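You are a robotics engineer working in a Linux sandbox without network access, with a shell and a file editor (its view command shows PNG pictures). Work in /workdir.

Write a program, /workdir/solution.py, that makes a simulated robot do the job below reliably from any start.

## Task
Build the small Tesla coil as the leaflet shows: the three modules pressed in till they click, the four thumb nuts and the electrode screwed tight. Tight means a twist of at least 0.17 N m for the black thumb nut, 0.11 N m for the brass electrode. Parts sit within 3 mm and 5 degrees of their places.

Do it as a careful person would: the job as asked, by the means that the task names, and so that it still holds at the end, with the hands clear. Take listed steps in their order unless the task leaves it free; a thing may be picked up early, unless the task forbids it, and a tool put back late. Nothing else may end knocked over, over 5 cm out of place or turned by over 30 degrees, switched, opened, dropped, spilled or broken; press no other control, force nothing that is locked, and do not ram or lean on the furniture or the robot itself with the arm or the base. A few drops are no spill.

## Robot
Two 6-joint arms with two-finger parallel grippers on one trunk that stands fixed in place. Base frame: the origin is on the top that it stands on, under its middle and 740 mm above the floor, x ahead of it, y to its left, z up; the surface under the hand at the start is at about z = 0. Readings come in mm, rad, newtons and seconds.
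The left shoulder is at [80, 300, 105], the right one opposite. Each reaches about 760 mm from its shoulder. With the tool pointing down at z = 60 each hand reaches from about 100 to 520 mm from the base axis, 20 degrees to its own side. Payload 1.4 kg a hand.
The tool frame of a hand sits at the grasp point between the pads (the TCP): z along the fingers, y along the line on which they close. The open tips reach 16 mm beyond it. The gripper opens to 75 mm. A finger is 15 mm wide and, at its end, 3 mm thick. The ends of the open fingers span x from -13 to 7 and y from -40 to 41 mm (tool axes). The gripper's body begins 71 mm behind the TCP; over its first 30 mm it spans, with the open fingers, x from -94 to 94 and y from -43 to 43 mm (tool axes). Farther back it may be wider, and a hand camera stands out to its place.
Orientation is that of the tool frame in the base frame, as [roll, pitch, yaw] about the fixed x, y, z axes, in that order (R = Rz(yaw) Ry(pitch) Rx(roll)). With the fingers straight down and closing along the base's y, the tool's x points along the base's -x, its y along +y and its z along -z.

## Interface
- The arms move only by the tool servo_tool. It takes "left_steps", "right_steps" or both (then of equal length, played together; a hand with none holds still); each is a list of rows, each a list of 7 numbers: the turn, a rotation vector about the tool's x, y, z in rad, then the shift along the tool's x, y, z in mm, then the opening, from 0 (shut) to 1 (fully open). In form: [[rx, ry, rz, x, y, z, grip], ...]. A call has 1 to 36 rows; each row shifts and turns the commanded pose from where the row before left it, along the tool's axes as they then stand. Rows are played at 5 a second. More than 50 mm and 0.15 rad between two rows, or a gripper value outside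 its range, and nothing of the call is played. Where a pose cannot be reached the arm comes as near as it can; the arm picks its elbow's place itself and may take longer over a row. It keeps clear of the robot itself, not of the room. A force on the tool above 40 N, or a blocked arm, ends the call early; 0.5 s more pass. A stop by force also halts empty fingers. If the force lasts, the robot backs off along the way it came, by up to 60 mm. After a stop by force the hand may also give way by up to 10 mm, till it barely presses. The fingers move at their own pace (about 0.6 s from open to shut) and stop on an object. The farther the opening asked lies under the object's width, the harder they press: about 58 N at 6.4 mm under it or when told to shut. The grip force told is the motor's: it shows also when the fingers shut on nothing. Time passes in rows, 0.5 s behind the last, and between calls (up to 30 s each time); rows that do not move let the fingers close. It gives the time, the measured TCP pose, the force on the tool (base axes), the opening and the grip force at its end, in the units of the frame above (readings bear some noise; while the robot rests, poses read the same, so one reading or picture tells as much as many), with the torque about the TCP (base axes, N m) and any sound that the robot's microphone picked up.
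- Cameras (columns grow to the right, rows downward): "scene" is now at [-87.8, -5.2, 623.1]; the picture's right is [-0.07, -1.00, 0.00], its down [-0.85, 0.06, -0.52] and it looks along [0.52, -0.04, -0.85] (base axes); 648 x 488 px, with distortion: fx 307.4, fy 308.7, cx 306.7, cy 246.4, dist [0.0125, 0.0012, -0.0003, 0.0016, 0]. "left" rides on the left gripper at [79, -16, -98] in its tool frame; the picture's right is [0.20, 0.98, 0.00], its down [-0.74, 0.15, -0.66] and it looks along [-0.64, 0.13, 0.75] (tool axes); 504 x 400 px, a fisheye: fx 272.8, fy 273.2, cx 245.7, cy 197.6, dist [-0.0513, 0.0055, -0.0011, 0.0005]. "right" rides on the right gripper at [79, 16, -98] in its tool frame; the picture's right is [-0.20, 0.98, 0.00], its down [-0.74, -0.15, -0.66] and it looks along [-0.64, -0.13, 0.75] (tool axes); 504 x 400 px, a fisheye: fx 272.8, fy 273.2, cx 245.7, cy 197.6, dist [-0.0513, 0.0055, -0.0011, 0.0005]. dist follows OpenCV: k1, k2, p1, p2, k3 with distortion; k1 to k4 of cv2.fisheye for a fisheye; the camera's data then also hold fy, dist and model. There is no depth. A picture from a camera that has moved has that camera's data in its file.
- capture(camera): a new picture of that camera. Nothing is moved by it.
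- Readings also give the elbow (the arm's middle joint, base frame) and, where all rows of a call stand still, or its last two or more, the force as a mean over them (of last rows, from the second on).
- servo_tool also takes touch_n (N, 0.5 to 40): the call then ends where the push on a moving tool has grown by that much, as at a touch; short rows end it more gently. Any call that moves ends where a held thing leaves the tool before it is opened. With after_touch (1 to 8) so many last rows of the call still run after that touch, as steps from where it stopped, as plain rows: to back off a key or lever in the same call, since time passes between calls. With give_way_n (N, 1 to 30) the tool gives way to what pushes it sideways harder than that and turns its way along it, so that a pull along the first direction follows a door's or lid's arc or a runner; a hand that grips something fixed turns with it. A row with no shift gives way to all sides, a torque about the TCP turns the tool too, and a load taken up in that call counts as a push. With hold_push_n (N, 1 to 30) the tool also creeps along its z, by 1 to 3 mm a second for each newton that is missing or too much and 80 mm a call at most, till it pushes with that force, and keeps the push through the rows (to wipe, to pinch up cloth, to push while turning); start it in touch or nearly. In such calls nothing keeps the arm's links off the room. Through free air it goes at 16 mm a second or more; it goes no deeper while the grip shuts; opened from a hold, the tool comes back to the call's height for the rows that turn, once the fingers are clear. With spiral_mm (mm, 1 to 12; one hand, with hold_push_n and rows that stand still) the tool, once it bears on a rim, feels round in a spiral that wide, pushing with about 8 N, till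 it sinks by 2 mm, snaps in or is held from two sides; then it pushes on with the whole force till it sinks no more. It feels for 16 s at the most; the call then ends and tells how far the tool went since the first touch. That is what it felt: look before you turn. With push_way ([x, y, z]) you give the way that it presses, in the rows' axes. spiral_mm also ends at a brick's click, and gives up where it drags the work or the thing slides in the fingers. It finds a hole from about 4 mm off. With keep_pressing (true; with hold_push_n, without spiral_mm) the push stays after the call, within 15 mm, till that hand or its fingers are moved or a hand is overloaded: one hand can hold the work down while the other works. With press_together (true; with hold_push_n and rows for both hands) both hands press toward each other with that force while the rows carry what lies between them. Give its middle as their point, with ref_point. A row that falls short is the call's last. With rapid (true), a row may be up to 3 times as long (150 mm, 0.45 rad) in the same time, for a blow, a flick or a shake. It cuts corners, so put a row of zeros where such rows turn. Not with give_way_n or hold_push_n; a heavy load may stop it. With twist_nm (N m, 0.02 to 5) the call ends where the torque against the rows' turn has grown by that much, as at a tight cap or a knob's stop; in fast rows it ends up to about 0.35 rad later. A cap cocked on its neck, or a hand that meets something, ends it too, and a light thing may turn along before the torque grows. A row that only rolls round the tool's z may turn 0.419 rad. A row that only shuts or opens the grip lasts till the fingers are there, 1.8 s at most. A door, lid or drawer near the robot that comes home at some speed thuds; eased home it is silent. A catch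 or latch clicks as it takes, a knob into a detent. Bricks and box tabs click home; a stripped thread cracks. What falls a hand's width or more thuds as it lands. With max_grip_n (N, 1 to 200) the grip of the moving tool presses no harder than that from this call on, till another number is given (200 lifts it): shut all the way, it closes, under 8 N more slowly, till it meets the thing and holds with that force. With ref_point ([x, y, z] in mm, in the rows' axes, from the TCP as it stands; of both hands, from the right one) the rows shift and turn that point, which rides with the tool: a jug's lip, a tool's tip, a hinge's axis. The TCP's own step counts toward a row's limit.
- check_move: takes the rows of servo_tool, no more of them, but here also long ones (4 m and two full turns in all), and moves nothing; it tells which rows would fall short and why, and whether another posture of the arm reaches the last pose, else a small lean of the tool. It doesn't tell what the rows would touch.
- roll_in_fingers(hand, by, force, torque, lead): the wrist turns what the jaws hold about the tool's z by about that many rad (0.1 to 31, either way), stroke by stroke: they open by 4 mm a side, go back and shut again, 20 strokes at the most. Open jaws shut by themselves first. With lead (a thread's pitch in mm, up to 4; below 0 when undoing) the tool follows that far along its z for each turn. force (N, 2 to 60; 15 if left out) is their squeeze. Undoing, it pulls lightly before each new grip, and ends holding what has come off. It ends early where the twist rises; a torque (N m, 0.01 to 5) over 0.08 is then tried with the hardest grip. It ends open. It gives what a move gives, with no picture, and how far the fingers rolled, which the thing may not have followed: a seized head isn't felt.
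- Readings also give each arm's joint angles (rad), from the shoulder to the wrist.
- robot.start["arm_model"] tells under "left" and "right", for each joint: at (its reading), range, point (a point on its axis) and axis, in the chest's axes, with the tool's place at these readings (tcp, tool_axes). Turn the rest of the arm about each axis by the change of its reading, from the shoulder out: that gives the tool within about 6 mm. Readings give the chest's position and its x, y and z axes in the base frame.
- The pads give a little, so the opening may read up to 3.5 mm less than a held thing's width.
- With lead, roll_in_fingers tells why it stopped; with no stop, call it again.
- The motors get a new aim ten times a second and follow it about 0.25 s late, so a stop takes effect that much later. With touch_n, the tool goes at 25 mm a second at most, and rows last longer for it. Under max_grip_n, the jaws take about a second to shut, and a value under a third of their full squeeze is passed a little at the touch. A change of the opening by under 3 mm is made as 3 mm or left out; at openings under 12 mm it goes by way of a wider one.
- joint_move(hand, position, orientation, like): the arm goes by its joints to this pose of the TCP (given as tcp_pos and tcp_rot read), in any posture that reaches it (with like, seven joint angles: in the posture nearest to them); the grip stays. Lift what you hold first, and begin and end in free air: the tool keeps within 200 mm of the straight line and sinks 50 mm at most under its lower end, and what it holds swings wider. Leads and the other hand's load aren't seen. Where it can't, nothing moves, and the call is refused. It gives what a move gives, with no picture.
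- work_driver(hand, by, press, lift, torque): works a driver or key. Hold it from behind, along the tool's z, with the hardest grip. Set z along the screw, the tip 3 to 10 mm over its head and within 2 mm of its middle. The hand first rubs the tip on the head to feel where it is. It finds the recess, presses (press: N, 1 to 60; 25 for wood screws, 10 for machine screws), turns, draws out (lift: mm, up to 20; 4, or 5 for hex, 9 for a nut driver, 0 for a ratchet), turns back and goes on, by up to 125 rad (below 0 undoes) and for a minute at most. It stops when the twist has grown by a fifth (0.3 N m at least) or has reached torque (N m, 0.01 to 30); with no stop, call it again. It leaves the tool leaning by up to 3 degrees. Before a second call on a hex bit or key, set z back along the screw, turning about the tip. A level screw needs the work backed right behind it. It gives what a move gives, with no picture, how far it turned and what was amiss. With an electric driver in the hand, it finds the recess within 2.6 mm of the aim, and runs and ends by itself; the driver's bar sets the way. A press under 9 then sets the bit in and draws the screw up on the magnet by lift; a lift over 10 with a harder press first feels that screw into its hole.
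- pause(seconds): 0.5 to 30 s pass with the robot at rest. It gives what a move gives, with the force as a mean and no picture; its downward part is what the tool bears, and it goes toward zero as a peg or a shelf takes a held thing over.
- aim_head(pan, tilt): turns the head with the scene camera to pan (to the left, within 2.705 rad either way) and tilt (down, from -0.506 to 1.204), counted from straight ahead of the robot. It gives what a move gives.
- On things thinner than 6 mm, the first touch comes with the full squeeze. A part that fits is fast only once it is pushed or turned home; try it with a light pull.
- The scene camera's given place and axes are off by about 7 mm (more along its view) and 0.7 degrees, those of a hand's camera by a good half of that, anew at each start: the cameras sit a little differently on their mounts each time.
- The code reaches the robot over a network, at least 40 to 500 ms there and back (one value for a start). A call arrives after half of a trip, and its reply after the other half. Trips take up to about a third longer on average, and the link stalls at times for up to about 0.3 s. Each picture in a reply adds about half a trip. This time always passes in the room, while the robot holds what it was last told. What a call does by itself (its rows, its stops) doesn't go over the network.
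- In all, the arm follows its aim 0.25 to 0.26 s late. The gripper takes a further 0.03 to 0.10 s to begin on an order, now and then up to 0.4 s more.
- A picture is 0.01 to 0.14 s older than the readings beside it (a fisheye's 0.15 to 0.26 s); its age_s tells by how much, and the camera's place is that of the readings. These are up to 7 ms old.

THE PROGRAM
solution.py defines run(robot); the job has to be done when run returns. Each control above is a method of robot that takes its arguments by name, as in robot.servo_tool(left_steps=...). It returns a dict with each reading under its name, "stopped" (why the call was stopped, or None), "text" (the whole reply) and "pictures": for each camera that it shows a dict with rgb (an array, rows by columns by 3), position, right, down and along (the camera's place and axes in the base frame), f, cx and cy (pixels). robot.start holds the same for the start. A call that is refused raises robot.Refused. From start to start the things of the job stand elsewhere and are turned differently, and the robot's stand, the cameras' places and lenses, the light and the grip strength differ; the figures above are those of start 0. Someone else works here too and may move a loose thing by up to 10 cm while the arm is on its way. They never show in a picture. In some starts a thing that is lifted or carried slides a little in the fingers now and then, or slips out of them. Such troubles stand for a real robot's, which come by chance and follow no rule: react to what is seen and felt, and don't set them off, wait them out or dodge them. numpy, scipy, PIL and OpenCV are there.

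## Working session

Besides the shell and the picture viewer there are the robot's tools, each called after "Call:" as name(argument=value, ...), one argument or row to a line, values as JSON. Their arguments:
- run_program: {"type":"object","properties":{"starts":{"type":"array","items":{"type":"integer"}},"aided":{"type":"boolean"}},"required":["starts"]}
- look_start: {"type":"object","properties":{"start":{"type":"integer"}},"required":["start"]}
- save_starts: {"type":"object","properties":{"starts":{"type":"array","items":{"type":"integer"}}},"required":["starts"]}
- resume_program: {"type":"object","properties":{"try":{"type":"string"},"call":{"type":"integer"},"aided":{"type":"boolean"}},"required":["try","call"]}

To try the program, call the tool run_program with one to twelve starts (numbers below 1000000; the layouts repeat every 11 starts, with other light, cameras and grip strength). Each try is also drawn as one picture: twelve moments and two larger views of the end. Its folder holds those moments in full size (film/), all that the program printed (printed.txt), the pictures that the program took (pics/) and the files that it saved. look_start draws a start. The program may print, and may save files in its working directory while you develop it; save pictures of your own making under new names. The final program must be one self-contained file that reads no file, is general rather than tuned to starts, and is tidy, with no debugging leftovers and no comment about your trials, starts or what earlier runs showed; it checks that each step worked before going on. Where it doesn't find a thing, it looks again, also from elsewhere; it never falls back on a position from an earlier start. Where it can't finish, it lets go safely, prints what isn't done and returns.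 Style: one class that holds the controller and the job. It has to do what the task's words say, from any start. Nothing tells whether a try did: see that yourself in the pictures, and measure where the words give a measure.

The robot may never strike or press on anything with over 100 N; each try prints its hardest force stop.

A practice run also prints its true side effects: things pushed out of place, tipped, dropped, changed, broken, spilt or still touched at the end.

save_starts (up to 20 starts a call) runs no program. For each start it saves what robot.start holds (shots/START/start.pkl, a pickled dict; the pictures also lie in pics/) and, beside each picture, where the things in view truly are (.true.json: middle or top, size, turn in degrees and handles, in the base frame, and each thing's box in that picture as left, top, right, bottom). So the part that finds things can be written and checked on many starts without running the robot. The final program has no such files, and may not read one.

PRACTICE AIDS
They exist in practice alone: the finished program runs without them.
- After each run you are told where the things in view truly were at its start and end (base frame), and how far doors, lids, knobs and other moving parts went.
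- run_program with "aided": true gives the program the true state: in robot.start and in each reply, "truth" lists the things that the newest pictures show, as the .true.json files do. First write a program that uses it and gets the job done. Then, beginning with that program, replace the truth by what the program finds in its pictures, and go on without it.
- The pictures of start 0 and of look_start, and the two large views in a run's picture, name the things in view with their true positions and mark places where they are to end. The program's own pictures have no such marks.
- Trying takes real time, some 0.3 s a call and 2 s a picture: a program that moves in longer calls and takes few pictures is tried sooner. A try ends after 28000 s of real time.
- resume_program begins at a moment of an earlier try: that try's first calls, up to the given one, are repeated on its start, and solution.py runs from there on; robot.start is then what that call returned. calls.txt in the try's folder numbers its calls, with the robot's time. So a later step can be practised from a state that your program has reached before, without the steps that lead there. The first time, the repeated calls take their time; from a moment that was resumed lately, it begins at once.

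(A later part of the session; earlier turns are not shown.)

```bash
cd /workdir; cat dev/src/b_parts.py dev/src/d_motion.py
```

```text
# ---------------------------------------------------------------- the kit

WHITE, GREY, BLACK, STEEL = (225, 225, 222), (140, 143, 152), (45, 45, 47), (270, 268, 262)
YELLOW, BLUE, RED, BROWN = (205, 170, 32), (45, 95, 195), (205, 55, 50), (135, 77, 52)
SLATE, BRASS, COPPER, WOOD = (70, 82, 112), (150, 120, 48), (240, 130, 60), (165, 130, 82)
MIRROR, CHROME = (95, 125, 105), (205, 205, 205)
RODS = [(74, 59), (-74, 59), (74, -59), (-74, -59)]
ROD_TOP, PLATE_TOP, SOCKET_FLOOR, SOCKET_RIM = 81.0, 14.0, 21.0, 27.5
SOCKETS = {"driver": (0, -34), "tank": (34, 16), "bridge": (-32, 16)}
PITCH = 1.0
HOVER, STAND_OFF = 22.0, 85.0  # how far a hand stays over a thing, or beside it, before it closes in
PEGS = [(0, -75), (0, -25), (0, 25), (0, 75)]


def socket(name, length, width, colour):
    x, y = SOCKETS[name]
    walls = [box(x + side * (length / 2 - 1.35), y, 17, SOCKET_RIM, 2.7, width, colour) for side in (-1, 1)]
    walls += [box(x, y + side * (width / 2 - 1.35), 17, SOCKET_RIM, length, 2.7, colour) for side in (-1, 1)]
    return *walls, box(x, y, 17, SOCKET_FLOOR, length - 3, width - 3, tuple(0.7 * np.array(colour)))


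def rod(z0, z1, radius, colour, x=0, y=0):
    return Tube(x, y, z0, z1, radius, 0, colour)


def spot(z, radius, colour, x=0, y=0):
    """A hole as it looks from above."""
    return rod(z - 0.1, z + 0.05, radius, colour, x, y)


def kind(solids, colour, radius, height, turn=0.0, widths=(), band=(0, 0), count=1, pitch=0.0):
    """A kind of thing: its model; its main colour over that radius at that height; the turn after which it looks
    the same (0: round); its widths along x and y where it is gripped, and the heights between which that is."""
    body = shape(*solids, pitch=pitch)
    return SimpleNamespace(body=body, colour=colour, radius=radius, height=height, turn=turn, widths=widths,
                           tips=band[0], top=band[1], rise=body.high[2] - band[0] + HOVER, count=count)


KINDS = {
    "base": kind([box(0, 0, 4, PLATE_TOP, 180, 150, SLATE), box(0, 0, 13, 17.2, 124, 104, (35, 35, 35)),
                  box(0, -64, 13, 14.2, 56.6, 13.6, YELLOW), *socket("bridge", 52, 36, GREY),
                  *socket("tank", 46, 28, YELLOW), *socket("driver", 36, 26, BLUE),
                  *[rod(62, ROD_TOP, 2.9, STEEL, *at) for at in RODS],
                  *[rod(PLATE_TOP, 62, 2.9, (105, 130, 140), *at) for at in RODS]], SLATE, 100, 14, 2 * np.pi),
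    "deck": kind([box(0, 0, 0, 5.2, 180, 150, BROWN), *[spot(5.2, 3.4, (35, 28, 22), *at) for at in RODS],
                  rod(5, 11, 22.5, WHITE), rod(11, 31, 15.7, WHITE)], BROWN, 90, 5, np.pi, (31.4, 31.4), (13.5, 31)),
    "rack": kind([box(0, 0, 0, 10, 44, 200, WOOD), *[rod(10, 22, 2.6, WOOD, *at) for at in PEGS]], WOOD, 60, 10, np.pi),
    "toroid": kind([Ring(0, 0, 0, 28, 52, 24, CHROME), rod(13, 15, 24.5, CHROME), spot(15, 3.2, (10, 10, 10))],
                   (190, 190, 188), 50, 20, 0, (28, 28), (5, 15)),
    "secondary": kind([rod(0, 8.5, 18.7, WHITE), rod(8.5, 108.8, 18.7, COPPER), rod(108.8, 120.2, 18.7, WHITE),
                       rod(120.2, 144.3, 2.7, STEEL)], (170, 85, 30), 25, 60, 0, (37.5, 37.5), (78, 112)),
    "primary": kind([Tube(0, 0, 0, 34, 25.2, 22.9, WHITE), Tube(0, 0, 7, 27.6, 28.2, 25.2, RED)],
                    (150, 30, 30), 28, 17, 0, (56.5, 56.5), (11, 27.6)),
    "tank": kind([box(0, 0, 4, 34, 40, 22, YELLOW)], (190, 160, 25), 20, 22, np.pi, (40, 22), (17, 34)),
    "driver": kind([box(0, 0, 4, 26, 30, 20, BLUE)], (25, 70, 170), 16, 17, np.pi, (30, 20), (14, 26)),
    "bridge": kind([box(0, 0, 4, 14, 46, 30, ((22, 22, 22), (70, 70, 72))), box(0, 0, 14, 16, 46.8, 30, (MIRROR, CHROME)),
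                    box(0, 0, 16, 33.9, 45.9, 29.8, ((50, 66, 56), (60, 60, 62))),
                    *[box(5.65 * k, 0, 16, 34, 1.6, 30, (MIRROR, CHROME)) for k in range(-4, 5)]],
                   (110, 112, 115), 22, 26, np.pi, (46, 30), (17, 34), pitch=5.65),
    "insulator": kind([rod(0, 48, 9, WHITE), *[spot(z, 3.2, (50, 48, 45)) for z in (0.05, 48)]],
                      (190, 190, 185), 11, 30, 0, (18, 18), (28, 48), 4),
    "electrode": kind([rod(0, 23.6, 8.8, BRASS), rod(23.6, 38, 1.9, (220, 165, 45)), rod(38, 42.5, 4, (220, 165, 45))],
                      (115, 90, 22), 11, 17, 0, (18, 18), (11, 23.6)),
    "collar": kind([rod(0, 12, 11, BRASS), spot(12, 3.7, (30, 25, 10))], (140, 108, 28), 11, 9, 0, (22, 22), (1.5, 12)),
    "nut": kind([rod(0, 3.7, 8.3, (58, 58, 60)), rod(3.7, 13.1, 12, (58, 58, 60)), spot(13.1, 2.9, (8, 8, 8))],
                (40, 40, 42), 13, 9, 0, (24.4, 24.4), (3.5, 13.2), 4),
    "leaflet": kind([wedge(0, (-210, 210, -96, 96), 265, (-210, 210, -1, 1), (330, 328, 315))], (205, 203, 195), 130, 130, np.pi),
}
PINS = {"driver": (5, 24, 14), "tank": (6, 34, 16), "bridge": (7, 40, 24)}  # pins in a row, its length, the gap between rows
BEARERS = ("base", "deck", "rack")
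REVERSIBLE = ("insulator", "primary", "collar")
# The ways in which things come to lie when they fall, in quarter turns about x and y.
TOPPLES = {**dict.fromkeys(SOCKETS, ((1, 0), (0, 1), (2, 0))), "nut": ((0, 1), (2, 0)),
           **dict.fromkeys((*REVERSIBLE, "secondary", "electrode"), ((0, 1),))}
NAMES = ["leaflet"] + [name if spec.count == 1 else f"{name} {k + 1}"
                       for name, spec in KINDS.items() if name != "leaflet" for k in range(spec.count)]


def kind_of(name):
    return name.split()[0]


@cache
def rests(kind_name):
    """The poses in which a kind of thing can rest on a level top with its middle over the origin, upright first."""
    body = KINDS[kind_name].body
    turns = [frame(turn=np.pi / 2 * np.r_[quarters, 0]) for quarters in TOPPLES.get(kind_name, ())]
    return [np.eye(4)] + [raised(turn, abs(turn[2, :3]) @ (body.high - body.middle)) @ frame(-body.middle) for turn in turns]


def headings(kind_name, rest, stride):
    """The turns about the vertical, a stride apart, in which a thing that rests so looks different."""
    return np.arange(0, 6.28 if abs(rest[2, 2]) < 0.5 else KINDS[kind_name].turn or stride, stride)


def upright(pose):
    return pose[2, 2] > 0.85


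def flipped(name, pose):
    return pose @ frame((0, 0, KINDS[kind_of(name)].body.high[2]), (np.pi, 0, 0))


def alike(name, pose):
    """The poses in which a thing looks as it does in this one; a round one that lies has its y axis level in them."""
    turn = KINDS[kind_of(name)].turn
    if turn or abs(pose[2, 2]) > 0.85:
        return [pose @ flat(0, 0, 0, spin) for spin in np.arange(0, 6.28, turn or np.pi / 12)]
    ends = [pose, flipped(name, pose)] if kind_of(name) in REVERSIBLE else [pose]
    return [end @ flat(0, 0, 0, np.arctan2(end[2, 1], end[2, 0]) + spin) for end in ends for spin in (0, np.pi)]


def spun_like(name, pose, model):
    """Of all poses in which a thing looks as it does in this one, that nearest to the model."""
    if kind_of(name) in REVERSIBLE and pose[:3, 2] @ model[:3, 2] < 0:
        pose = flipped(name, pose)
    turn, spin = KINDS[kind_of(name)].turn, yaw_of(inverse(pose) @ model)
    return pose @ flat(0, 0, 0, turn * round(spin / turn) if turn else spin)


def levelled(name, pose, model):
    """A thing's pose, brought to the height and the tilt of a model."""
    model = spun_like(name, model, pose)
    return nudge(model, gap(pose, model) * (1, 1, 0, 0, 0, 1))


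# A seat: where a kind of thing goes on its parent; how far over it the foot meets the parent; how far over it the
# thing rests before it is screwed down, and the twist to which that is done.
Seat = namedtuple("Seat", "kind parent local entry thread twist step", defaults=(0.0, 0.0, None))
SEATS = [seat._replace(step=step) for step, seat in enumerate([
    *[Seat(name, "base", flat(*at, 17.6), 10) for name, at in SOCKETS.items()],
    *[Seat("insulator", "base", flat(*at, PLATE_TOP), ROD_TOP - PLATE_TOP) for at in RODS],
    Seat("deck", "base", flat(0, 0, 62), ROD_TOP - 62),
    *[Seat("nut", "base", flat(*at, 67), ROD_TOP - 67, 6, 0.34) for at in RODS],
    Seat("primary", "deck", flat(0, 0, 5.2), 25.8),
    Seat("secondary", "deck", flat(0, 0, 11), 20),
    Seat("collar", "secondary", flat(0, 0, 120.5), 24),
    Seat("toroid", "secondary", flat(0, 0, 119.5), 12),
    Seat("electrode", "secondary", flat(0, 0, 134.5), 10, 4, 0.22),
])]
STORE = [Seat("insulator", "rack", flat(*peg, 10), 12) for peg in PEGS]

# ---------------------------------------------------------------- the robot

HANDS = ("left", "right")
DOWN = frame(turn=(0, np.pi, 0))
FULL_OPENING, FINGER_LENGTH = 75.0, 17.5


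@lru_cache(200)
def fingers(opening):
    """The two fingers in the tool's frame, with the gripper's body behind them."""
    solids = [wedge(-101, (-94, 12, -80, 80), -62, (-70, 8, -80, 80), UNSEEN)]
    for side in (-1, 1):
        tip, knuckle, middle, root = [
            (x0, 5.5, *sorted((side * (opening / 2 + inner), side * (opening / 2 + outer))))
            for x0, inner, outer in ((-6.1, 0, 3.26), (-22.9, 0.36, 4.66), (-54.5, 2.6, 18.8), (-70, 4, 30))]
        solids += [wedge(-2.8, knuckle, 16, tip, BLACK), wedge(-38, middle, -2.8, knuckle, BLACK),
                   wedge(-62, root, -38, middle, UNSEEN)]
    return shape(*solids)


def wrist_and_camera(side):
    """What else a hand can bump with, in the tool's frame."""
    return shape(rod(-200, -100, 38, UNSEEN, -44), box(85, -17 * side, -125, -86, 40, 36, UNSEEN),
                 box(30, -12 * side, -135, -105, 80, 26, UNSEEN))


def tool_turn(yaw, lean):
    """Fingers down and closing along y, then leant toward x, then turned about the vertical."""
    return flat(0, 0, 0, yaw) @ frame(turn=(0, -lean, 0)) @ DOWN


def read_arm(model, chest):
    """Link lengths and joint ranges of an arm, for the angles of arm_angles."""
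    joints = [0, 1, 3, 4, 5, 6]
    points, axes = np.array(model["point"])[joints] + chest, np.array(model["axis"])[joints]
    tool = np.eye(4)
    tool[:3, :3], tool[:3, 3] = np.array(model["tool_axes"]).T, np.array(model["tcp"]) + chest
    wrist = points[5] + axes[5] * (axes[5] @ (points[4] - points[5]))
    arm = SimpleNamespace(foot=np.r_[points[0, :2], points[1, 2]], offset=np.hypot(*(points[1] - points[0])[:2]),
                          upper=np.linalg.norm(points[2] - points[1]), fore=np.linalg.norm(points[3] - points[2]),
                          drop=np.linalg.norm(wrist - points[3]), wrist=carry(inverse(tool), wrist))
    angles = arm_angles(arm, tool)
    signs = np.sign([axis @ link[:3, k] for axis, link, k in zip(axes, arm_links(arm, angles), JOINT_AXES)])
    ends = (np.array(model["range"])[joints] - np.array(model["at"])[joints, None]) * signs[:, None] + angles[:, None]
    arm.low, arm.high = ends.min(1), ends.max(1)
    return arm


JOINT_AXES = (2, 1, 1, 1, 0, 2)


def arm_links(arm, angles):
    """The frames at the six joints and the tool's frame; at zero angles the arm points straight up."""
    shifts = (arm.foot, (arm.offset, 0, 0), (0, 0, arm.upper), (0, 0, arm.fore), (0, 0, arm.drop), (0, 0, 0))
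    links = [np.eye(4)]
    for shift, axis, angle in zip(shifts, JOINT_AXES, angles):
        links.append(links[-1] @ frame(shift, np.eye(3)[axis] * angle))
    return links[1:] + [links[-1] @ frame(-arm.wrist)]


def arm_angles(arm, tool):
    """The joint angles (elbow up) that give a tool pose; the elbow's is 0 where the arm is too short."""
    wrist = carry(tool, arm.wrist) - arm.foot
    swing = np.arctan2(wrist[1], wrist[0])
    turned = flat(0, 0, 0, -swing)[:3, :3] @ tool[:3, :3]
    pitch = np.arctan2(turned[0, 2], turned[2, 2]) % (2 * np.pi)
    tilt, roll = -np.arcsin(np.clip(turned[1, 2], -1, 1)), np.arctan2(turned[1, 0], turned[1, 1])
    out, up = np.hypot(*wrist[:2]) - arm.offset - arm.drop * np.sin(pitch), wrist[2] - arm.drop * np.cos(pitch)
    elbow = np.arccos(np.clip((out * out + up * up - arm.upper ** 2 - arm.fore ** 2) / (2 * arm.upper * arm.fore), -1, 1))
    shoulder = np.arctan2(out, up) - np.arctan2(arm.fore * np.sin(elbow), arm.upper + arm.fore * np.cos(elbow))
    return np.array([swing, shoulder, elbow, pitch - shoulder - elbow, tilt, roll])


def joint_room(arm, angles):
    """How far the nearest joint is from its end, or the elbow from being stretched."""
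    return min((angles - arm.low).min(), (arm.high - angles).min(), (angles[2] - 0.3) / 2)


def detours(arm, start, end):
    """Postures by which an arm may go round things between two others: higher, leant outward or drawn back."""
    random = np.random.default_rng(0)
    for share in (0, 0.25, 0.5, 0.75, 1):
        tool = arm_links(arm, start + share * (end - start))[-1]
        across = np.cross(unit((tool[:3, 3] - arm.foot) * (1, 1, 0)), (0, 0, 1))
        for k in range(50 if 0 < share < 1 else 80):
            rise = 260 * random.uniform(0.2, 1) ** 2
            shift = np.r_[random.normal(size=2) * rise * random.uniform(0, 0.5), rise]
            shift = shift if k % 5 else shift / 3 - rise * tool[:3, 2]
            via = arm_angles(arm, nudge(tool, np.r_[shift, across * random.uniform(0, 0.1 + rise / 220)]))
            if joint_room(arm, via) > 0.04:
                yield via


MAST = shape(rod(0, 47, 46, UNSEEN), box(0, 0, 47, 65, 68, 70, UNSEEN), rod(65, 100, 31, UNSEEN),
             wedge(100, (-34, 26, -26, 26), 420, (-140, -92, -22, 22), UNSEEN))
COLUMN = shape(rod(0, 90, 40, UNSEEN), rod(90, 160, 50, UNSEEN), box(0, 0, 0, 6, 76, 204, UNSEEN))
UPPER_ARM = shape(rod(-25, 300, 40, UNSEEN))
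FOREARM = shape(box(-20, 0, -35, 270, 100, 76, UNSEEN))
WRIST = shape(box(-10, 0, -40, 110, 130, 84, UNSEEN))
TABLE_TOP = shape(box(300, 0, -60, 0, 1400, 2000, UNSEEN))
JOINT_LEVERS = np.array((350, 350, 350, 220, 180, 100))
RESTS = [(280, 300, 420, 0, 1.35), (230, 160, 420, -0.7, 1.35), (250, 345, 420, 0.2, 1.35)]  # x, y, z, yaw, lean
OUTLOOKS = [(-0.9, 0), (0, 0), (0.9, 0), (-1.3, -1.2), (0.3, -1.4), (-0.3, 1.4), (1.2, 1.2)]  # an arm's swing and its hand's roll


# A grip: the tool's pose in the thing's frame, the width gripped, the opening with which to come, and a cost.
Grip = namedtuple("Grip", "tool width opening cost")
# A plan: a thing's poses where it is taken and put (None: anywhere), and the height from which the hand comes down to it.
Plan = namedtuple("Plan", "cost name hand grip take put rise")


def ring_grips():
    """Grips across the toroid's tube, tilted so that the outer finger gets under it and the inner clears the plate."""
    for side, tilt, lean in product((-1, 1), np.radians((20, 26)), np.radians((-10, 0, 10, 20, 30))):
        turn = frame(turn=(side * tilt, 0, 0)) @ tool_turn(0, lean)
        overlap = min((14 * abs(turn[2, 1]) - 6 * abs(turn[2, 0]) - 1.2) / -turn[2, 2], 4)
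        yield Grip(flat(0, -38 * side, 14) @ turn @ flat(0, 0, overlap - FINGER_LENGTH), 28, 41, 4 / overlap + abs(lean))


@cache
def grips(kind_name):
    """The ways to hold a kind of thing."""
    if kind_name == "toroid":
        return list(ring_grips())
    spec, found = KINDS[kind_name], []
    yaws = np.arange(0, np.pi, np.pi / (6 if kind_name == "deck" else 2)) if spec.turn else [0.0]
    for yaw, lean in product(yaws, np.radians((-24, -12, 0, 10, 20, 30, 40))):
        height = spec.tips + FINGER_LENGTH * np.cos(lean) + 6 * abs(np.sin(lean))
        touch = (16 + np.clip((height - spec.top) / np.cos(lean), -16, 12)) / 2  # the middle of the pads' touch, along z
        width = spec.widths[int(abs(np.cos(yaw)) > 0.7)]
        found.append(Grip(flat(0, 0, height, yaw) @ flat(-touch * np.sin(lean), 0) @ tool_turn(0, lean), width,
                          min(width + 22, FULL_OPENING), 2 * abs(lean) + 0.3 * (width > min(spec.widths))))
    return found


@cache
def slanting_grips(kind_name):
    """Grips from all sides for a toppled thing, with the fingertips past its middle and short of what it lies on."""
    spec, found = KINDS[kind_name], []
    low, high = spec.body.low, spec.body.high
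    ways = [(np.eye(4), spec.widths[1], 0), (frame(turn=(np.pi / 2, 0, 0)), high[2] - low[2] / 2, 2)]
    ways += [(flat(0, 0, 0, np.pi / 2), spec.widths[0], 0)] * bool(spec.turn)
    for (way, width, cost), quarter, lean in product(ways, range(4), (0, 18, 36, 45, 54, 72)):
        turn = way @ tool_turn(0, np.radians(90 * quarter + lean))
        wide, along = turn[:3, 0], turn[:3, 2]
        height = high[2] if cost else low[2] + spec.top - np.clip(1.5 * along[2], -1, 1) * (spec.tips - low[2])
        middle = np.array((0, 0, height / 2))
        room = np.where(along > 0, high - middle, middle - low * (1, 1, 0)) - 6 * np.abs(wide) - 3
        depth = min(12, *(room / np.maximum(np.abs(along), 1e-9))[np.abs(along) > 0.5])
        if width < 60 and depth > 1:
            found.append(Grip(frame(middle) @ turn @ flat(0, 0, depth - FINGER_LENGTH), width, min(width + 22, FULL_OPENING), cost))
    return found

    # ------------------------------------------------------------ moving

    def command(self, control, **arguments):
        """Calls the robot and keeps its readings."""
        before = {hand: self.reading(hand) for hand in HANDS}
        reply = getattr(self.robot, control)(**arguments)
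        self.readings.update(reply)
        for hand in HANDS:
            self.let_wobble(hand, span(gap(self.reading(hand), before[hand])))
            self.arms[hand].fingers = fingers(round(self.readings[hand + "_width"], 1))
            name = self.arms[hand].held
            if name and self.readings[hand + "_width"] < self.arms[hand].held_width / 2:
                self.arms[hand].held = None
                self.hand_over(name, None)
                self.things[name].lost = True
                raise RuntimeError(f"the {name} slipped out of the fingers")
        return reply

    def rows(self, hand, readings, pace):
        """Servo rows that lead through the given readings by at most pace mm each."""
        rows, last = [], self.reading(hand)
        for reading in readings:
            origin, step = last, gap(reading, last)
            count = int(max(np.linalg.norm(step[:3]) / pace, np.linalg.norm(step[3:]) * 330 / pace)) + 1
            for k in range(1, count + 1):
                pose = nudge(origin, step * k / count)
                local, last = inverse(last) @ pose, pose
                rows.append([*map(float, turn_of(local)), *map(float, local[:3, 3]), self.arms[hand].opening / FULL_OPENING])
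        return rows

    def follow(self, hand, readings, pace=40.0, opening=None, **options):
        """Sets a hand's opening, if one is given, and moves it through the readings; ends early where the robot stops."""
        rows = []
        if opening is not None:
            self.arms[hand].opening = float(np.clip(opening, 0, FULL_OPENING))
            rows = [[0.0] * 6 + [self.arms[hand].opening / FULL_OPENING]]
        rows += self.rows(hand, readings, pace)
        for first in range(0, len(rows), 36):
            reply = self.command("servo_tool", **{hand + "_steps": rows[first:first + 36]}, **options)
            if reply["stopped"]:
                break
        return reply

    def glide(self, hand, pose, pace=20.0, **options):
        """Moves the tool straight to a true pose."""
        return self.follow(hand, [self.reading_for(hand, pose)], pace, **options)

    def settle(self, hand, pose, tolerance, run_up=(), **options):
        """Glides to a true pose, by way of some heights over it, and corrects what friction leaves of the way."""
        for _ in range(3):
            if span(gap(pose, self.pose(hand)) * (1, 1, 0.4, 0.3, 0.3, 0.3)) < tolerance:
                return
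            reply = self.follow(hand, [self.reading_for(hand, raised(pose, height)) for height in (*run_up, 0)], 15.0, **options)
            short = any("out of reach" in key for key in reply) and span(gap(pose, self.pose(hand))) > 4
            if reply["stopped"] or short:
                self.barred.append((hand, self.angles(hand, pose)))
                raise RuntimeError(f"the {hand} hand {'cannot reach there' if short else 'met something'}")

    def check_grip(self, hand, name, width, tolerance=4.0):
        if abs(self.readings[hand + "_width"] - width + 1.5) > tolerance:
            raise RuntimeError(f"the fingers missed the {name}")

    def angles(self, hand, pose=None):
        """The joint angles as read now, or for a true tool pose."""
        return arm_angles(self.arms[hand], self.reading(hand) if pose is None else self.reading_for(hand, pose))

    def obstacles(self, hand, leave_out=None, parked=False):
        """All that a hand must keep clear of, as (shape, pose, extra distance); the other hand as it is, or parked."""
        other = HANDS[hand == "left"]
        tool = self.rest_pose(other) if parked else self.pose(other)
        robot = self.arm_bodies(other, self.angles(other, tool)) + [(self.arms[other].bulk, tool)]
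        things = [(self.body(name), self.pose(name), 10 * (name == "secondary" and not self.things[name].parent))
                  for name in self.parts() if name not in (leave_out, self.arms[hand].held)]
        fixed = [(MAST, np.eye(4), 5), (self.walls, np.eye(4), 10)]
        return things + fixed + [(self.arms[other].fingers, tool, 0)] + [(*body, 20) for body in robot]

    def clearance(self, hand, angles, obstacles, opening, load=None):
        """The least distances of an arm at these angles from anything and from itself; a load is (shape, pose in the tool)."""
        reading = arm_links(self.arms[hand], angles)[-1]
        tool = self.arm_error(hand, reading)[0] @ reading
        column, upper, *links = self.arm_bodies(hand, angles)
        front = [(fingers(round(opening)), tool), (self.arms[hand].bulk, tool)] + ([(load[0], tool @ load[1])] if load else [])
        least = from_itself = min(distance_between(*body, *own, 60) for body in front for own in (column, upper))
        middles = np.array([carry(pose, body.middle) for body, pose, _ in obstacles])
        reaches = np.array([body.reach + extra for body, _, extra in obstacles])
        for body, pose in front + links + [upper]:
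            for k in np.flatnonzero(np.linalg.norm(middles - carry(pose, body.middle), axis=1) - reaches - body.reach < least):
                other, other_pose, extra = obstacles[k]
                least = min(least, distance_between(body, pose, other, other_pose, max(least, 0) + extra) - extra)
        return least, from_itself

    def travel(self, hand, pose):
        """Takes the tool to a true pose through free air: briskly where there is a wide way, else slowly."""
        for margin, pace in ((24, 35.0 if self.arms[hand].held else 45.0), (11, 18.0)):
            way = self.find_way(hand, self.angles(hand), self.angles(hand, pose), margin)
            if way:
                if self.follow(hand, way, pace)["stopped"] or span(gap(pose, self.pose(hand))) > 25:
                    raise RuntimeError(f"the {hand} hand did not get through")
                return
        raise RuntimeError(f"the {hand} hand has no free way")

    def find_way(self, hand, start, end, margin):
        """The readings along a short way between two postures that keeps a margin, less near its ends; or None."""
        arm, obstacles = self.arms[hand], self.obstacles(hand) + [(TABLE_TOP, np.eye(4), 0)]
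        load = (self.body(arm.held), self.things[arm.held].local) if arm.held else None
        opening = self.readings[hand + "_width"] if arm.held else max(self.readings[hand + "_width"], arm.opening)
        ends = [(arm_links(arm, angles)[-1], self.clearance(hand, angles, obstacles, opening, load)[0]) for angles in (start, end)]
        postures = np.array([start, end, *detours(arm, start, end)])

        @cache
        def free(*angles):
            reading = arm_links(arm, angles)[-1]
            needed = min(margin, *[room - 2 + span(gap(reading, at)) * margin / 160 for at, room in ends])
            return self.clearance(hand, np.array(angles), obstacles, opening, load)[0] >= needed

        def leg(first, second):
            count = int(np.abs((postures[second] - postures[first]) * JOINT_LEVERS).sum() / (margin + 8)) + 2
            return np.linspace(postures[first], postures[second], count)[1:]

        costs, random = np.linalg.norm((postures[:, None] - postures) * JOINT_LEVERS, axis=2) + 25, np.random.default_rng(0)
        for _ in range(600):
            before, way = dijkstra(costs, indices=1, return_predecessors=True)[1], [0]
            if before[0] < 0:
                break
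            while way[-1] != 1:
                way.append(before[way[-1]])
            blocked = [k for k in way[1:-1] if not free(*postures[k])]
            costs[blocked], costs[:, blocked] = np.inf, np.inf
            for pair in () if blocked else zip(way, way[1:]):
                if not all(free(*angles) for angles in random.permutation(leg(*pair))):
                    costs[pair] = costs[pair[::-1]] = np.inf
                    costs[list(pair)] += 8
                    break
            else:
                if not blocked:
                    return thinned([[arm_links(arm, angles)[-1] for angles in leg(*pair)] for pair in zip(way, way[1:])])
        return None

    def rest_pose(self, hand, place=RESTS[0]):
        x, y, z, yaw, lean = place
        side = 1 if hand == "left" else -1
        return flat(x, side * y, z) @ tool_turn(side * yaw, lean)

    def park(self, hand, place=RESTS[0]):
        if span(gap(self.rest_pose(hand, place), self.pose(hand))) > 45:
            self.travel(hand, self.rest_pose(hand, place))
```

```bash
cd /workdir; sed -n 1,240p dev/src/e_job.py
```

```text
    # ------------------------------------------------------------ finding the kit

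    def raise_hands(self):
        """Lifts both hands from where they start to where they hide little."""
        rows = {}
        for hand in HANDS:
            start = self.reading(hand)
            up = flat(*start[:3, 3] + (0, 0, 70)) @ tool_turn(0, 0.35)
            way = [raised(start, 15), up, self.rest_pose(hand, (280, 300, 300, 0, 0.8)), self.rest_pose(hand)]
            rows[hand + "_steps"] = self.rows(hand, way, 35.0)
        longest = max(map(len, rows.values()))
        self.command("servo_tool", **{key: steps + [[0.0] * 6 + [1.0]] * (longest - len(steps)) for key, steps in rows.items()})

    def missing(self):
        return [name for name in NAMES if self.things[name].lost]

    def enter(self, name, seat, spin=0.0):
        """Enters a thing as resting on a seat."""
        self.add(name, seat.kind, seat.parent, seat.local @ flat(0, 0, seat.thread, spin), (0.3, 0.3, 1.5, 0.004, 0.004, 0.004))
        self.things[name].step, self.things[name].done = seat.step, not seat.twist

    def search_seat(self, view, camera, name, seat):
        """Looks whether a thing that was lost over a seat rests on it. A module that has not clicked counts as fallen."""
        before = self.things[name]
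        vacant = all(np.linalg.norm(self.offset(other, seat)) > 9 for other in self.parts(seat.kind))
        if vacant and np.linalg.norm(self.offset(name, seat)[:2]) < 20 and (before.step == seat.step or seat.kind not in SOCKETS):
            self.enter(name, seat)
            self.loosen(name, (0, 0, seat.thread, 0, 0, 0))
            fit = self.fit(view, camera, name)
            if not (fit and fit.good and fit.match > 0.33):
                self.things[name] = before

    def search_missing(self, view, camera):
        """Seeks in a picture all that has no known place: on the seat that is next, on the rack and on the table.

        What was lost during the job may have toppled, so a hand goes to look closely at any trace of it.
        """
        if "leaflet" in self.missing() and camera == "scene":
            self.search_leaflet(view)
        for seat, name in product(self.to_do()[:1] + STORE, self.missing()):
            if name in self.missing() and kind_of(name) == seat.kind and seat.parent in self.parts():
                self.search_seat(view, camera, name, seat)
        fallen = [name for name in self.missing() if self.surveyed and KINDS[kind_of(name)].widths]
        for kinds in (("base", "deck", "rack"), ("toroid", "secondary", "primary"), (*SOCKETS, "insulator", "electrode", "collar", "nut")):
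            names = [name for name in self.missing() if kind_of(name) in kinds and name not in fallen]
            if names:
                self.search(view, camera, names)
        for name, spot in [(name, spot) for name in fallen for spot in self.traces(view, camera, name)[:3]]:
            if name in self.missing() and all(other != name or np.linalg.norm(spot - at) > 20 for other, at in self.inspected):
                self.inspected.append((name, spot))
                self.attempt(self.inspect, name, spot)

    def survey(self):
        """Finds what is missing: with the head's camera, the hands moved out of its way, then with the hands' own.

        A hand's first looks at the kit also tell how far off its readings are.
        """
        self.inspected = []
        for name in self.missing():
            self.things[name].certainty = 0.0
        for place in RESTS:
            if self.missing():
                for hand in HANDS:
                    self.park(hand, place)
                self.search_missing(self.capture("scene"), "scene")
        for (hand, arm), outlook in product(self.arms.items(), OUTLOOKS):
            if not arm.held and (arm.outlooks < 2 or set(self.missing()) - {"leaflet"}):
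                self.attempt(self.look_out, hand, *outlook)
        for name in self.missing():
            self.things[name].lost = self.things[name].certainty < FAINT
        self.surveyed = True

    def look_out(self, hand, swing, roll):
        """Looks over the table with a hand's camera, from as low as is safe."""
        arm, side = self.arms[hand], 1 if hand == "left" else -1
        self.park(HANDS[hand == "left"])
        for (height, lean), out in product(((150, 0), (195, 0.2), (240, 0.4))[2 * ("secondary" in self.missing()):], (240, 200, 280)):
            pose = flat(*arm.foot[:2], height, side * swing) @ flat(out, 0) @ tool_turn(0, lean) @ flat(0, 0, 0, -side * roll)
            angles = self.angles(hand, pose)
            if joint_room(arm, angles) > 0.04 and self.clearance(hand, angles, self.obstacles(hand), arm.opening)[0] > 35:
                self.travel(hand, pose)
                view, arm.outlooks = self.capture(hand), arm.outlooks + 1
                self.study(view, hand)
                return self.search_missing(view, hand)

    def viewpoints(self, spot, distance):
        """A hand and two poses, well apart, from which its camera sees a spot."""
        options = []
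        for hand, back, lean, yaw in product(HANDS, (0, 50, 100), (0, 0.35, 0.7), np.arange(0, 6.28, np.pi / 6)):
            pose = frame(spot) @ tool_turn(yaw, lean) @ flat(0, 0, -distance - back)
            room, eye = joint_room(self.arms[hand], self.angles(hand, pose)), carry(pose, self.things[hand + " camera"].local[:3, 3])
            if room > 0.04 and not self.arms[hand].held:
                options.append((lean + 0.1 / room + back / 30, hand, pose, eye))
        things, chosen = [(self.body(name), self.pose(name)) for name in self.parts()], []
        for _, hand, pose, eye in sorted(options, key=lambda option: option[0]):
            if chosen and (hand != chosen[0][0] or np.linalg.norm(eye - chosen[0][2]) < 100):
                continue
            if cast(things, eye, unit(spot - eye)[None])[0][0] > np.linalg.norm(spot - eye) - 10 and min(self.clearance(
                    hand, self.angles(hand, pose), self.obstacles(hand, parked=True), self.arms[hand].opening)) > 15:
                chosen.append((hand, pose, eye))
        return [choice[:2] for choice in chosen[:2]]

    def inspect(self, name, spot):
        """Looks closely from two sides whether a lost thing is at a spot."""
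        shots, body = [], self.body(name)
        for hand, pose in self.viewpoints(spot, 50 + max(body.reach, body.high[2] - 10)):
            self.park(HANDS[hand == "left"])
            self.travel(hand, pose)
            view = self.capture(hand)
            self.study(view, hand)
            shots.append(self.shot(view, hand, KINDS[kind_of(name)].colour))
        if shots:
            self.recognise(name, shots, spot)

    def check_table(self):
        """Looks whether the things on the table still stand where they stood, and enters anew those that are elsewhere."""
        view = self.capture("scene")
        for name in self.parts():
            thing = self.things[name]
            fit = thing.parent is None and name != "leaflet" and self.fit(view, "scene", name)
            if fit and not fit.good and fit.fill < 0.5:
                thing.lost = True
                self.search(view, "scene", [name])
                thing.lost = False

    def confirm(self, hand, name, *others):
        """Looks at a thing. If it is not where it was, it counts as lost; so does its whole pile, if none of that is seen."""
        seen = self.look(hand, name, *others)
        firm = any(seen[other] for other in seen if self.bottom(other) == self.bottom(name))
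        if seen[name] is False and not (firm and name == self.bottom(name)):
            self.things[name if firm else self.bottom(name)].lost = True
            raise RuntimeError(f"the {name} is not where it was")

    def doubt(self, name, distance):
        """Allows for a thing having been pushed over the table."""
        name = self.bottom(name)
        turn = distance / (30 + self.body(name).reach) if self.has_heading(name) else 0
        self.loosen(name, (distance, distance, 0, 0, 0, turn))

    # ------------------------------------------------------------ choosing hands and grips

    def holds(self, hand, grip, poses, rise):
        """Those of a thing's poses at which a hand's joints allow this grip, as (cost, pose), cheapest first."""
        arm, found = self.arms[hand], []
        for pose in poses:
            tool = pose @ grip.tool
            if tool[2, 2] < -0.4 and joint_room(arm, arm_angles(arm, tool)) > -0.1 and all(
                    carry(tool, body.corners)[..., 2].min() > least for body, least in ((fingers(grip.opening), 2), (arm.bulk, 5))):
                low, high = (self.angles(hand, raised(tool, height)) for height in (0, rise))
                room = min(joint_room(arm, low), joint_room(arm, high))
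                barred = any(other == hand and np.abs(low - angles).max() < 0.15 for other, angles in self.barred)
                if room > 0.03 and not barred and carry(arm_links(arm, low)[3], WRIST.corners)[..., 2].min() > 45:
                    found.append((0.03 / room + 0.15 * abs(low[5]) + 0.5 * abs(low[4]), pose))
        return sorted(found, key=lambda hold: hold[0])

    def best_hold(self, hand, name, grip, holds, rise):
        """The cheapest of the holds that leaves room for the hand on its way down."""
        obstacles, best = self.obstacles(hand, name, parked=True), (np.inf, None)
        for cost, pose in holds:
            if cost >= best[0]:
                break
            rooms = np.full(2, np.inf)
            for height in (0, rise / 2, rise):
                if rooms[0] > 1:
                    angles = self.angles(hand, raised(pose @ grip.tool, height))
                    rooms = np.minimum(rooms, self.clearance(hand, angles, obstacles, grip.width + 16))
            cost += 3 / rooms[0] + max(20 - rooms[1], 0) / 5 if rooms[0] > 1 else np.inf
            if cost < best[0]:
                best = (cost, pose)
        return best

    def plan(self, name, source, goals, entry=0):
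        """The best hand and grip to take a thing from a pose to one of some others, or None."""
        rise = KINDS[kind_of(name)].rise + (0 if upright(source) else 12)
        rises, options, best = (rise, max(rise, entry + HOVER)), [], None
        for hand, grip in product(HANDS, (grips if upright(source) else slanting_grips)(kind_of(name))):
            takes = self.holds(hand, grip, alike(name, source), rises[0])
            puts = self.holds(hand, grip, goals, rises[1]) if takes else []
            if puts:
                options.append((grip.cost + takes[0][0] + puts[0][0], hand, grip, takes, puts))
        for least, hand, grip, takes, puts in sorted(options, key=lambda option: option[0]):
            if best and least >= best.cost:
                break
            take = self.best_hold(hand, name, grip, takes, rises[0])
            put = self.best_hold(hand, name, grip, puts, rises[1]) if take[0] < np.inf else take
            if grip.cost + take[0] + put[0] < (best.cost if best else np.inf):
                best = Plan(grip.cost + take[0] + put[0], name, hand, grip, take[1], put[1], rises[0])
        return best

    def plan_seating(self, name, seat, source=None):
        return self.plan(name, self.pose(name) if source is None else source, alike(name, self.seat_pose(seat)), seat.entry)

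    def room_for(self, name, pose):
        """How far a thing would be from all else on the table."""
        others = [(self.body(other), self.pose(other)) for other in self.parts() if other != name]
        others += [self.arm_bodies(hand)[0] for hand in HANDS]
        return min(distance_between(self.body(name), pose, *other, 60) for other in others)

    def free_places(self, name, goal):
        """Free places for a thing on the table, those first that the hands reach well on its way to a goal."""
        source, places = self.pose(name), []
        for x, y in product(range(140, 440, 30), range(-360, 361, 30)):
            pose = flat(x, y, 0, yaw_of(goal))
            room = self.room_for(name, pose)
            reaches = [[np.linalg.norm(at[:2, 3] - self.arms[hand].foot[:2]) for at in (source, goal, pose)] for hand in HANDS]
            strain = sum(max(abs(min(reaches, key=lambda reach: reach[end])[2] - 270), 80) for end in (0, 1))
            if room > 20:
                places.append((strain + 2000 / room + np.linalg.norm(pose[:3, 3] - source[:3, 3]) / 10, pose))
        return [pose for _, pose in sorted(places, key=lambda place: place[0])]

    def ways_to_rest(self, name, place, rest):
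        """The poses in which a thing has room to rest so at a place."""
        poses = [place @ flat(0, 0, 0, yaw) @ rest for yaw in np.arange(0, 6.28, np.pi / 6)]
        return [pose @ flat(0, 0, 0, spin) for pose in poses if upright(rest) or self.room_for(name, pose) > 20
                for spin in ((0,) if upright(rest) else (0, np.pi))]

    def plan_stopover(self, name, seat):
        """The plan to set a thing on a place of the table from which it can be taken to its seat, or None."""
        best = (np.inf, None)
        for tried, pose in enumerate(self.free_places(name, self.seat_pose(seat))[:30]):
            first = self.plan(name, self.pose(name), alike(name, pose))
            second = first and self.plan_seating(name, seat, pose)
            if second and first.cost + second.cost < best[0]:
                best = (first.cost + second.cost, first)
            if best[0] < 3 + tried / 2:
                break
        return best[1]

    def plan_righting(self, name, seat):
        """The plan to stand a toppled thing up on the table, or else to lay it so that this can be done next; or None."""

        def handy(pose):
            slant = 0.7 if pose[2, 2] < -0.5 else -0.7
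            steep = [grip for grip in slanting_grips(kind_of(name)) if abs(grip.tool[2, 2] - slant) < 0.05]
            return any(cost < 1 and self.best_hold(hand, name, grip, [(cost, at)], HOVER)[0] < 2 for hand, grip in product(HANDS, steep)
                       for cost, at in self.holds(hand, grip, alike(name, pose), 2 * HOVER))

        places = self.free_places(name, self.seat_pose(seat))
        for rest, first in product(rests(kind_of(name)), (0, 24)):
```

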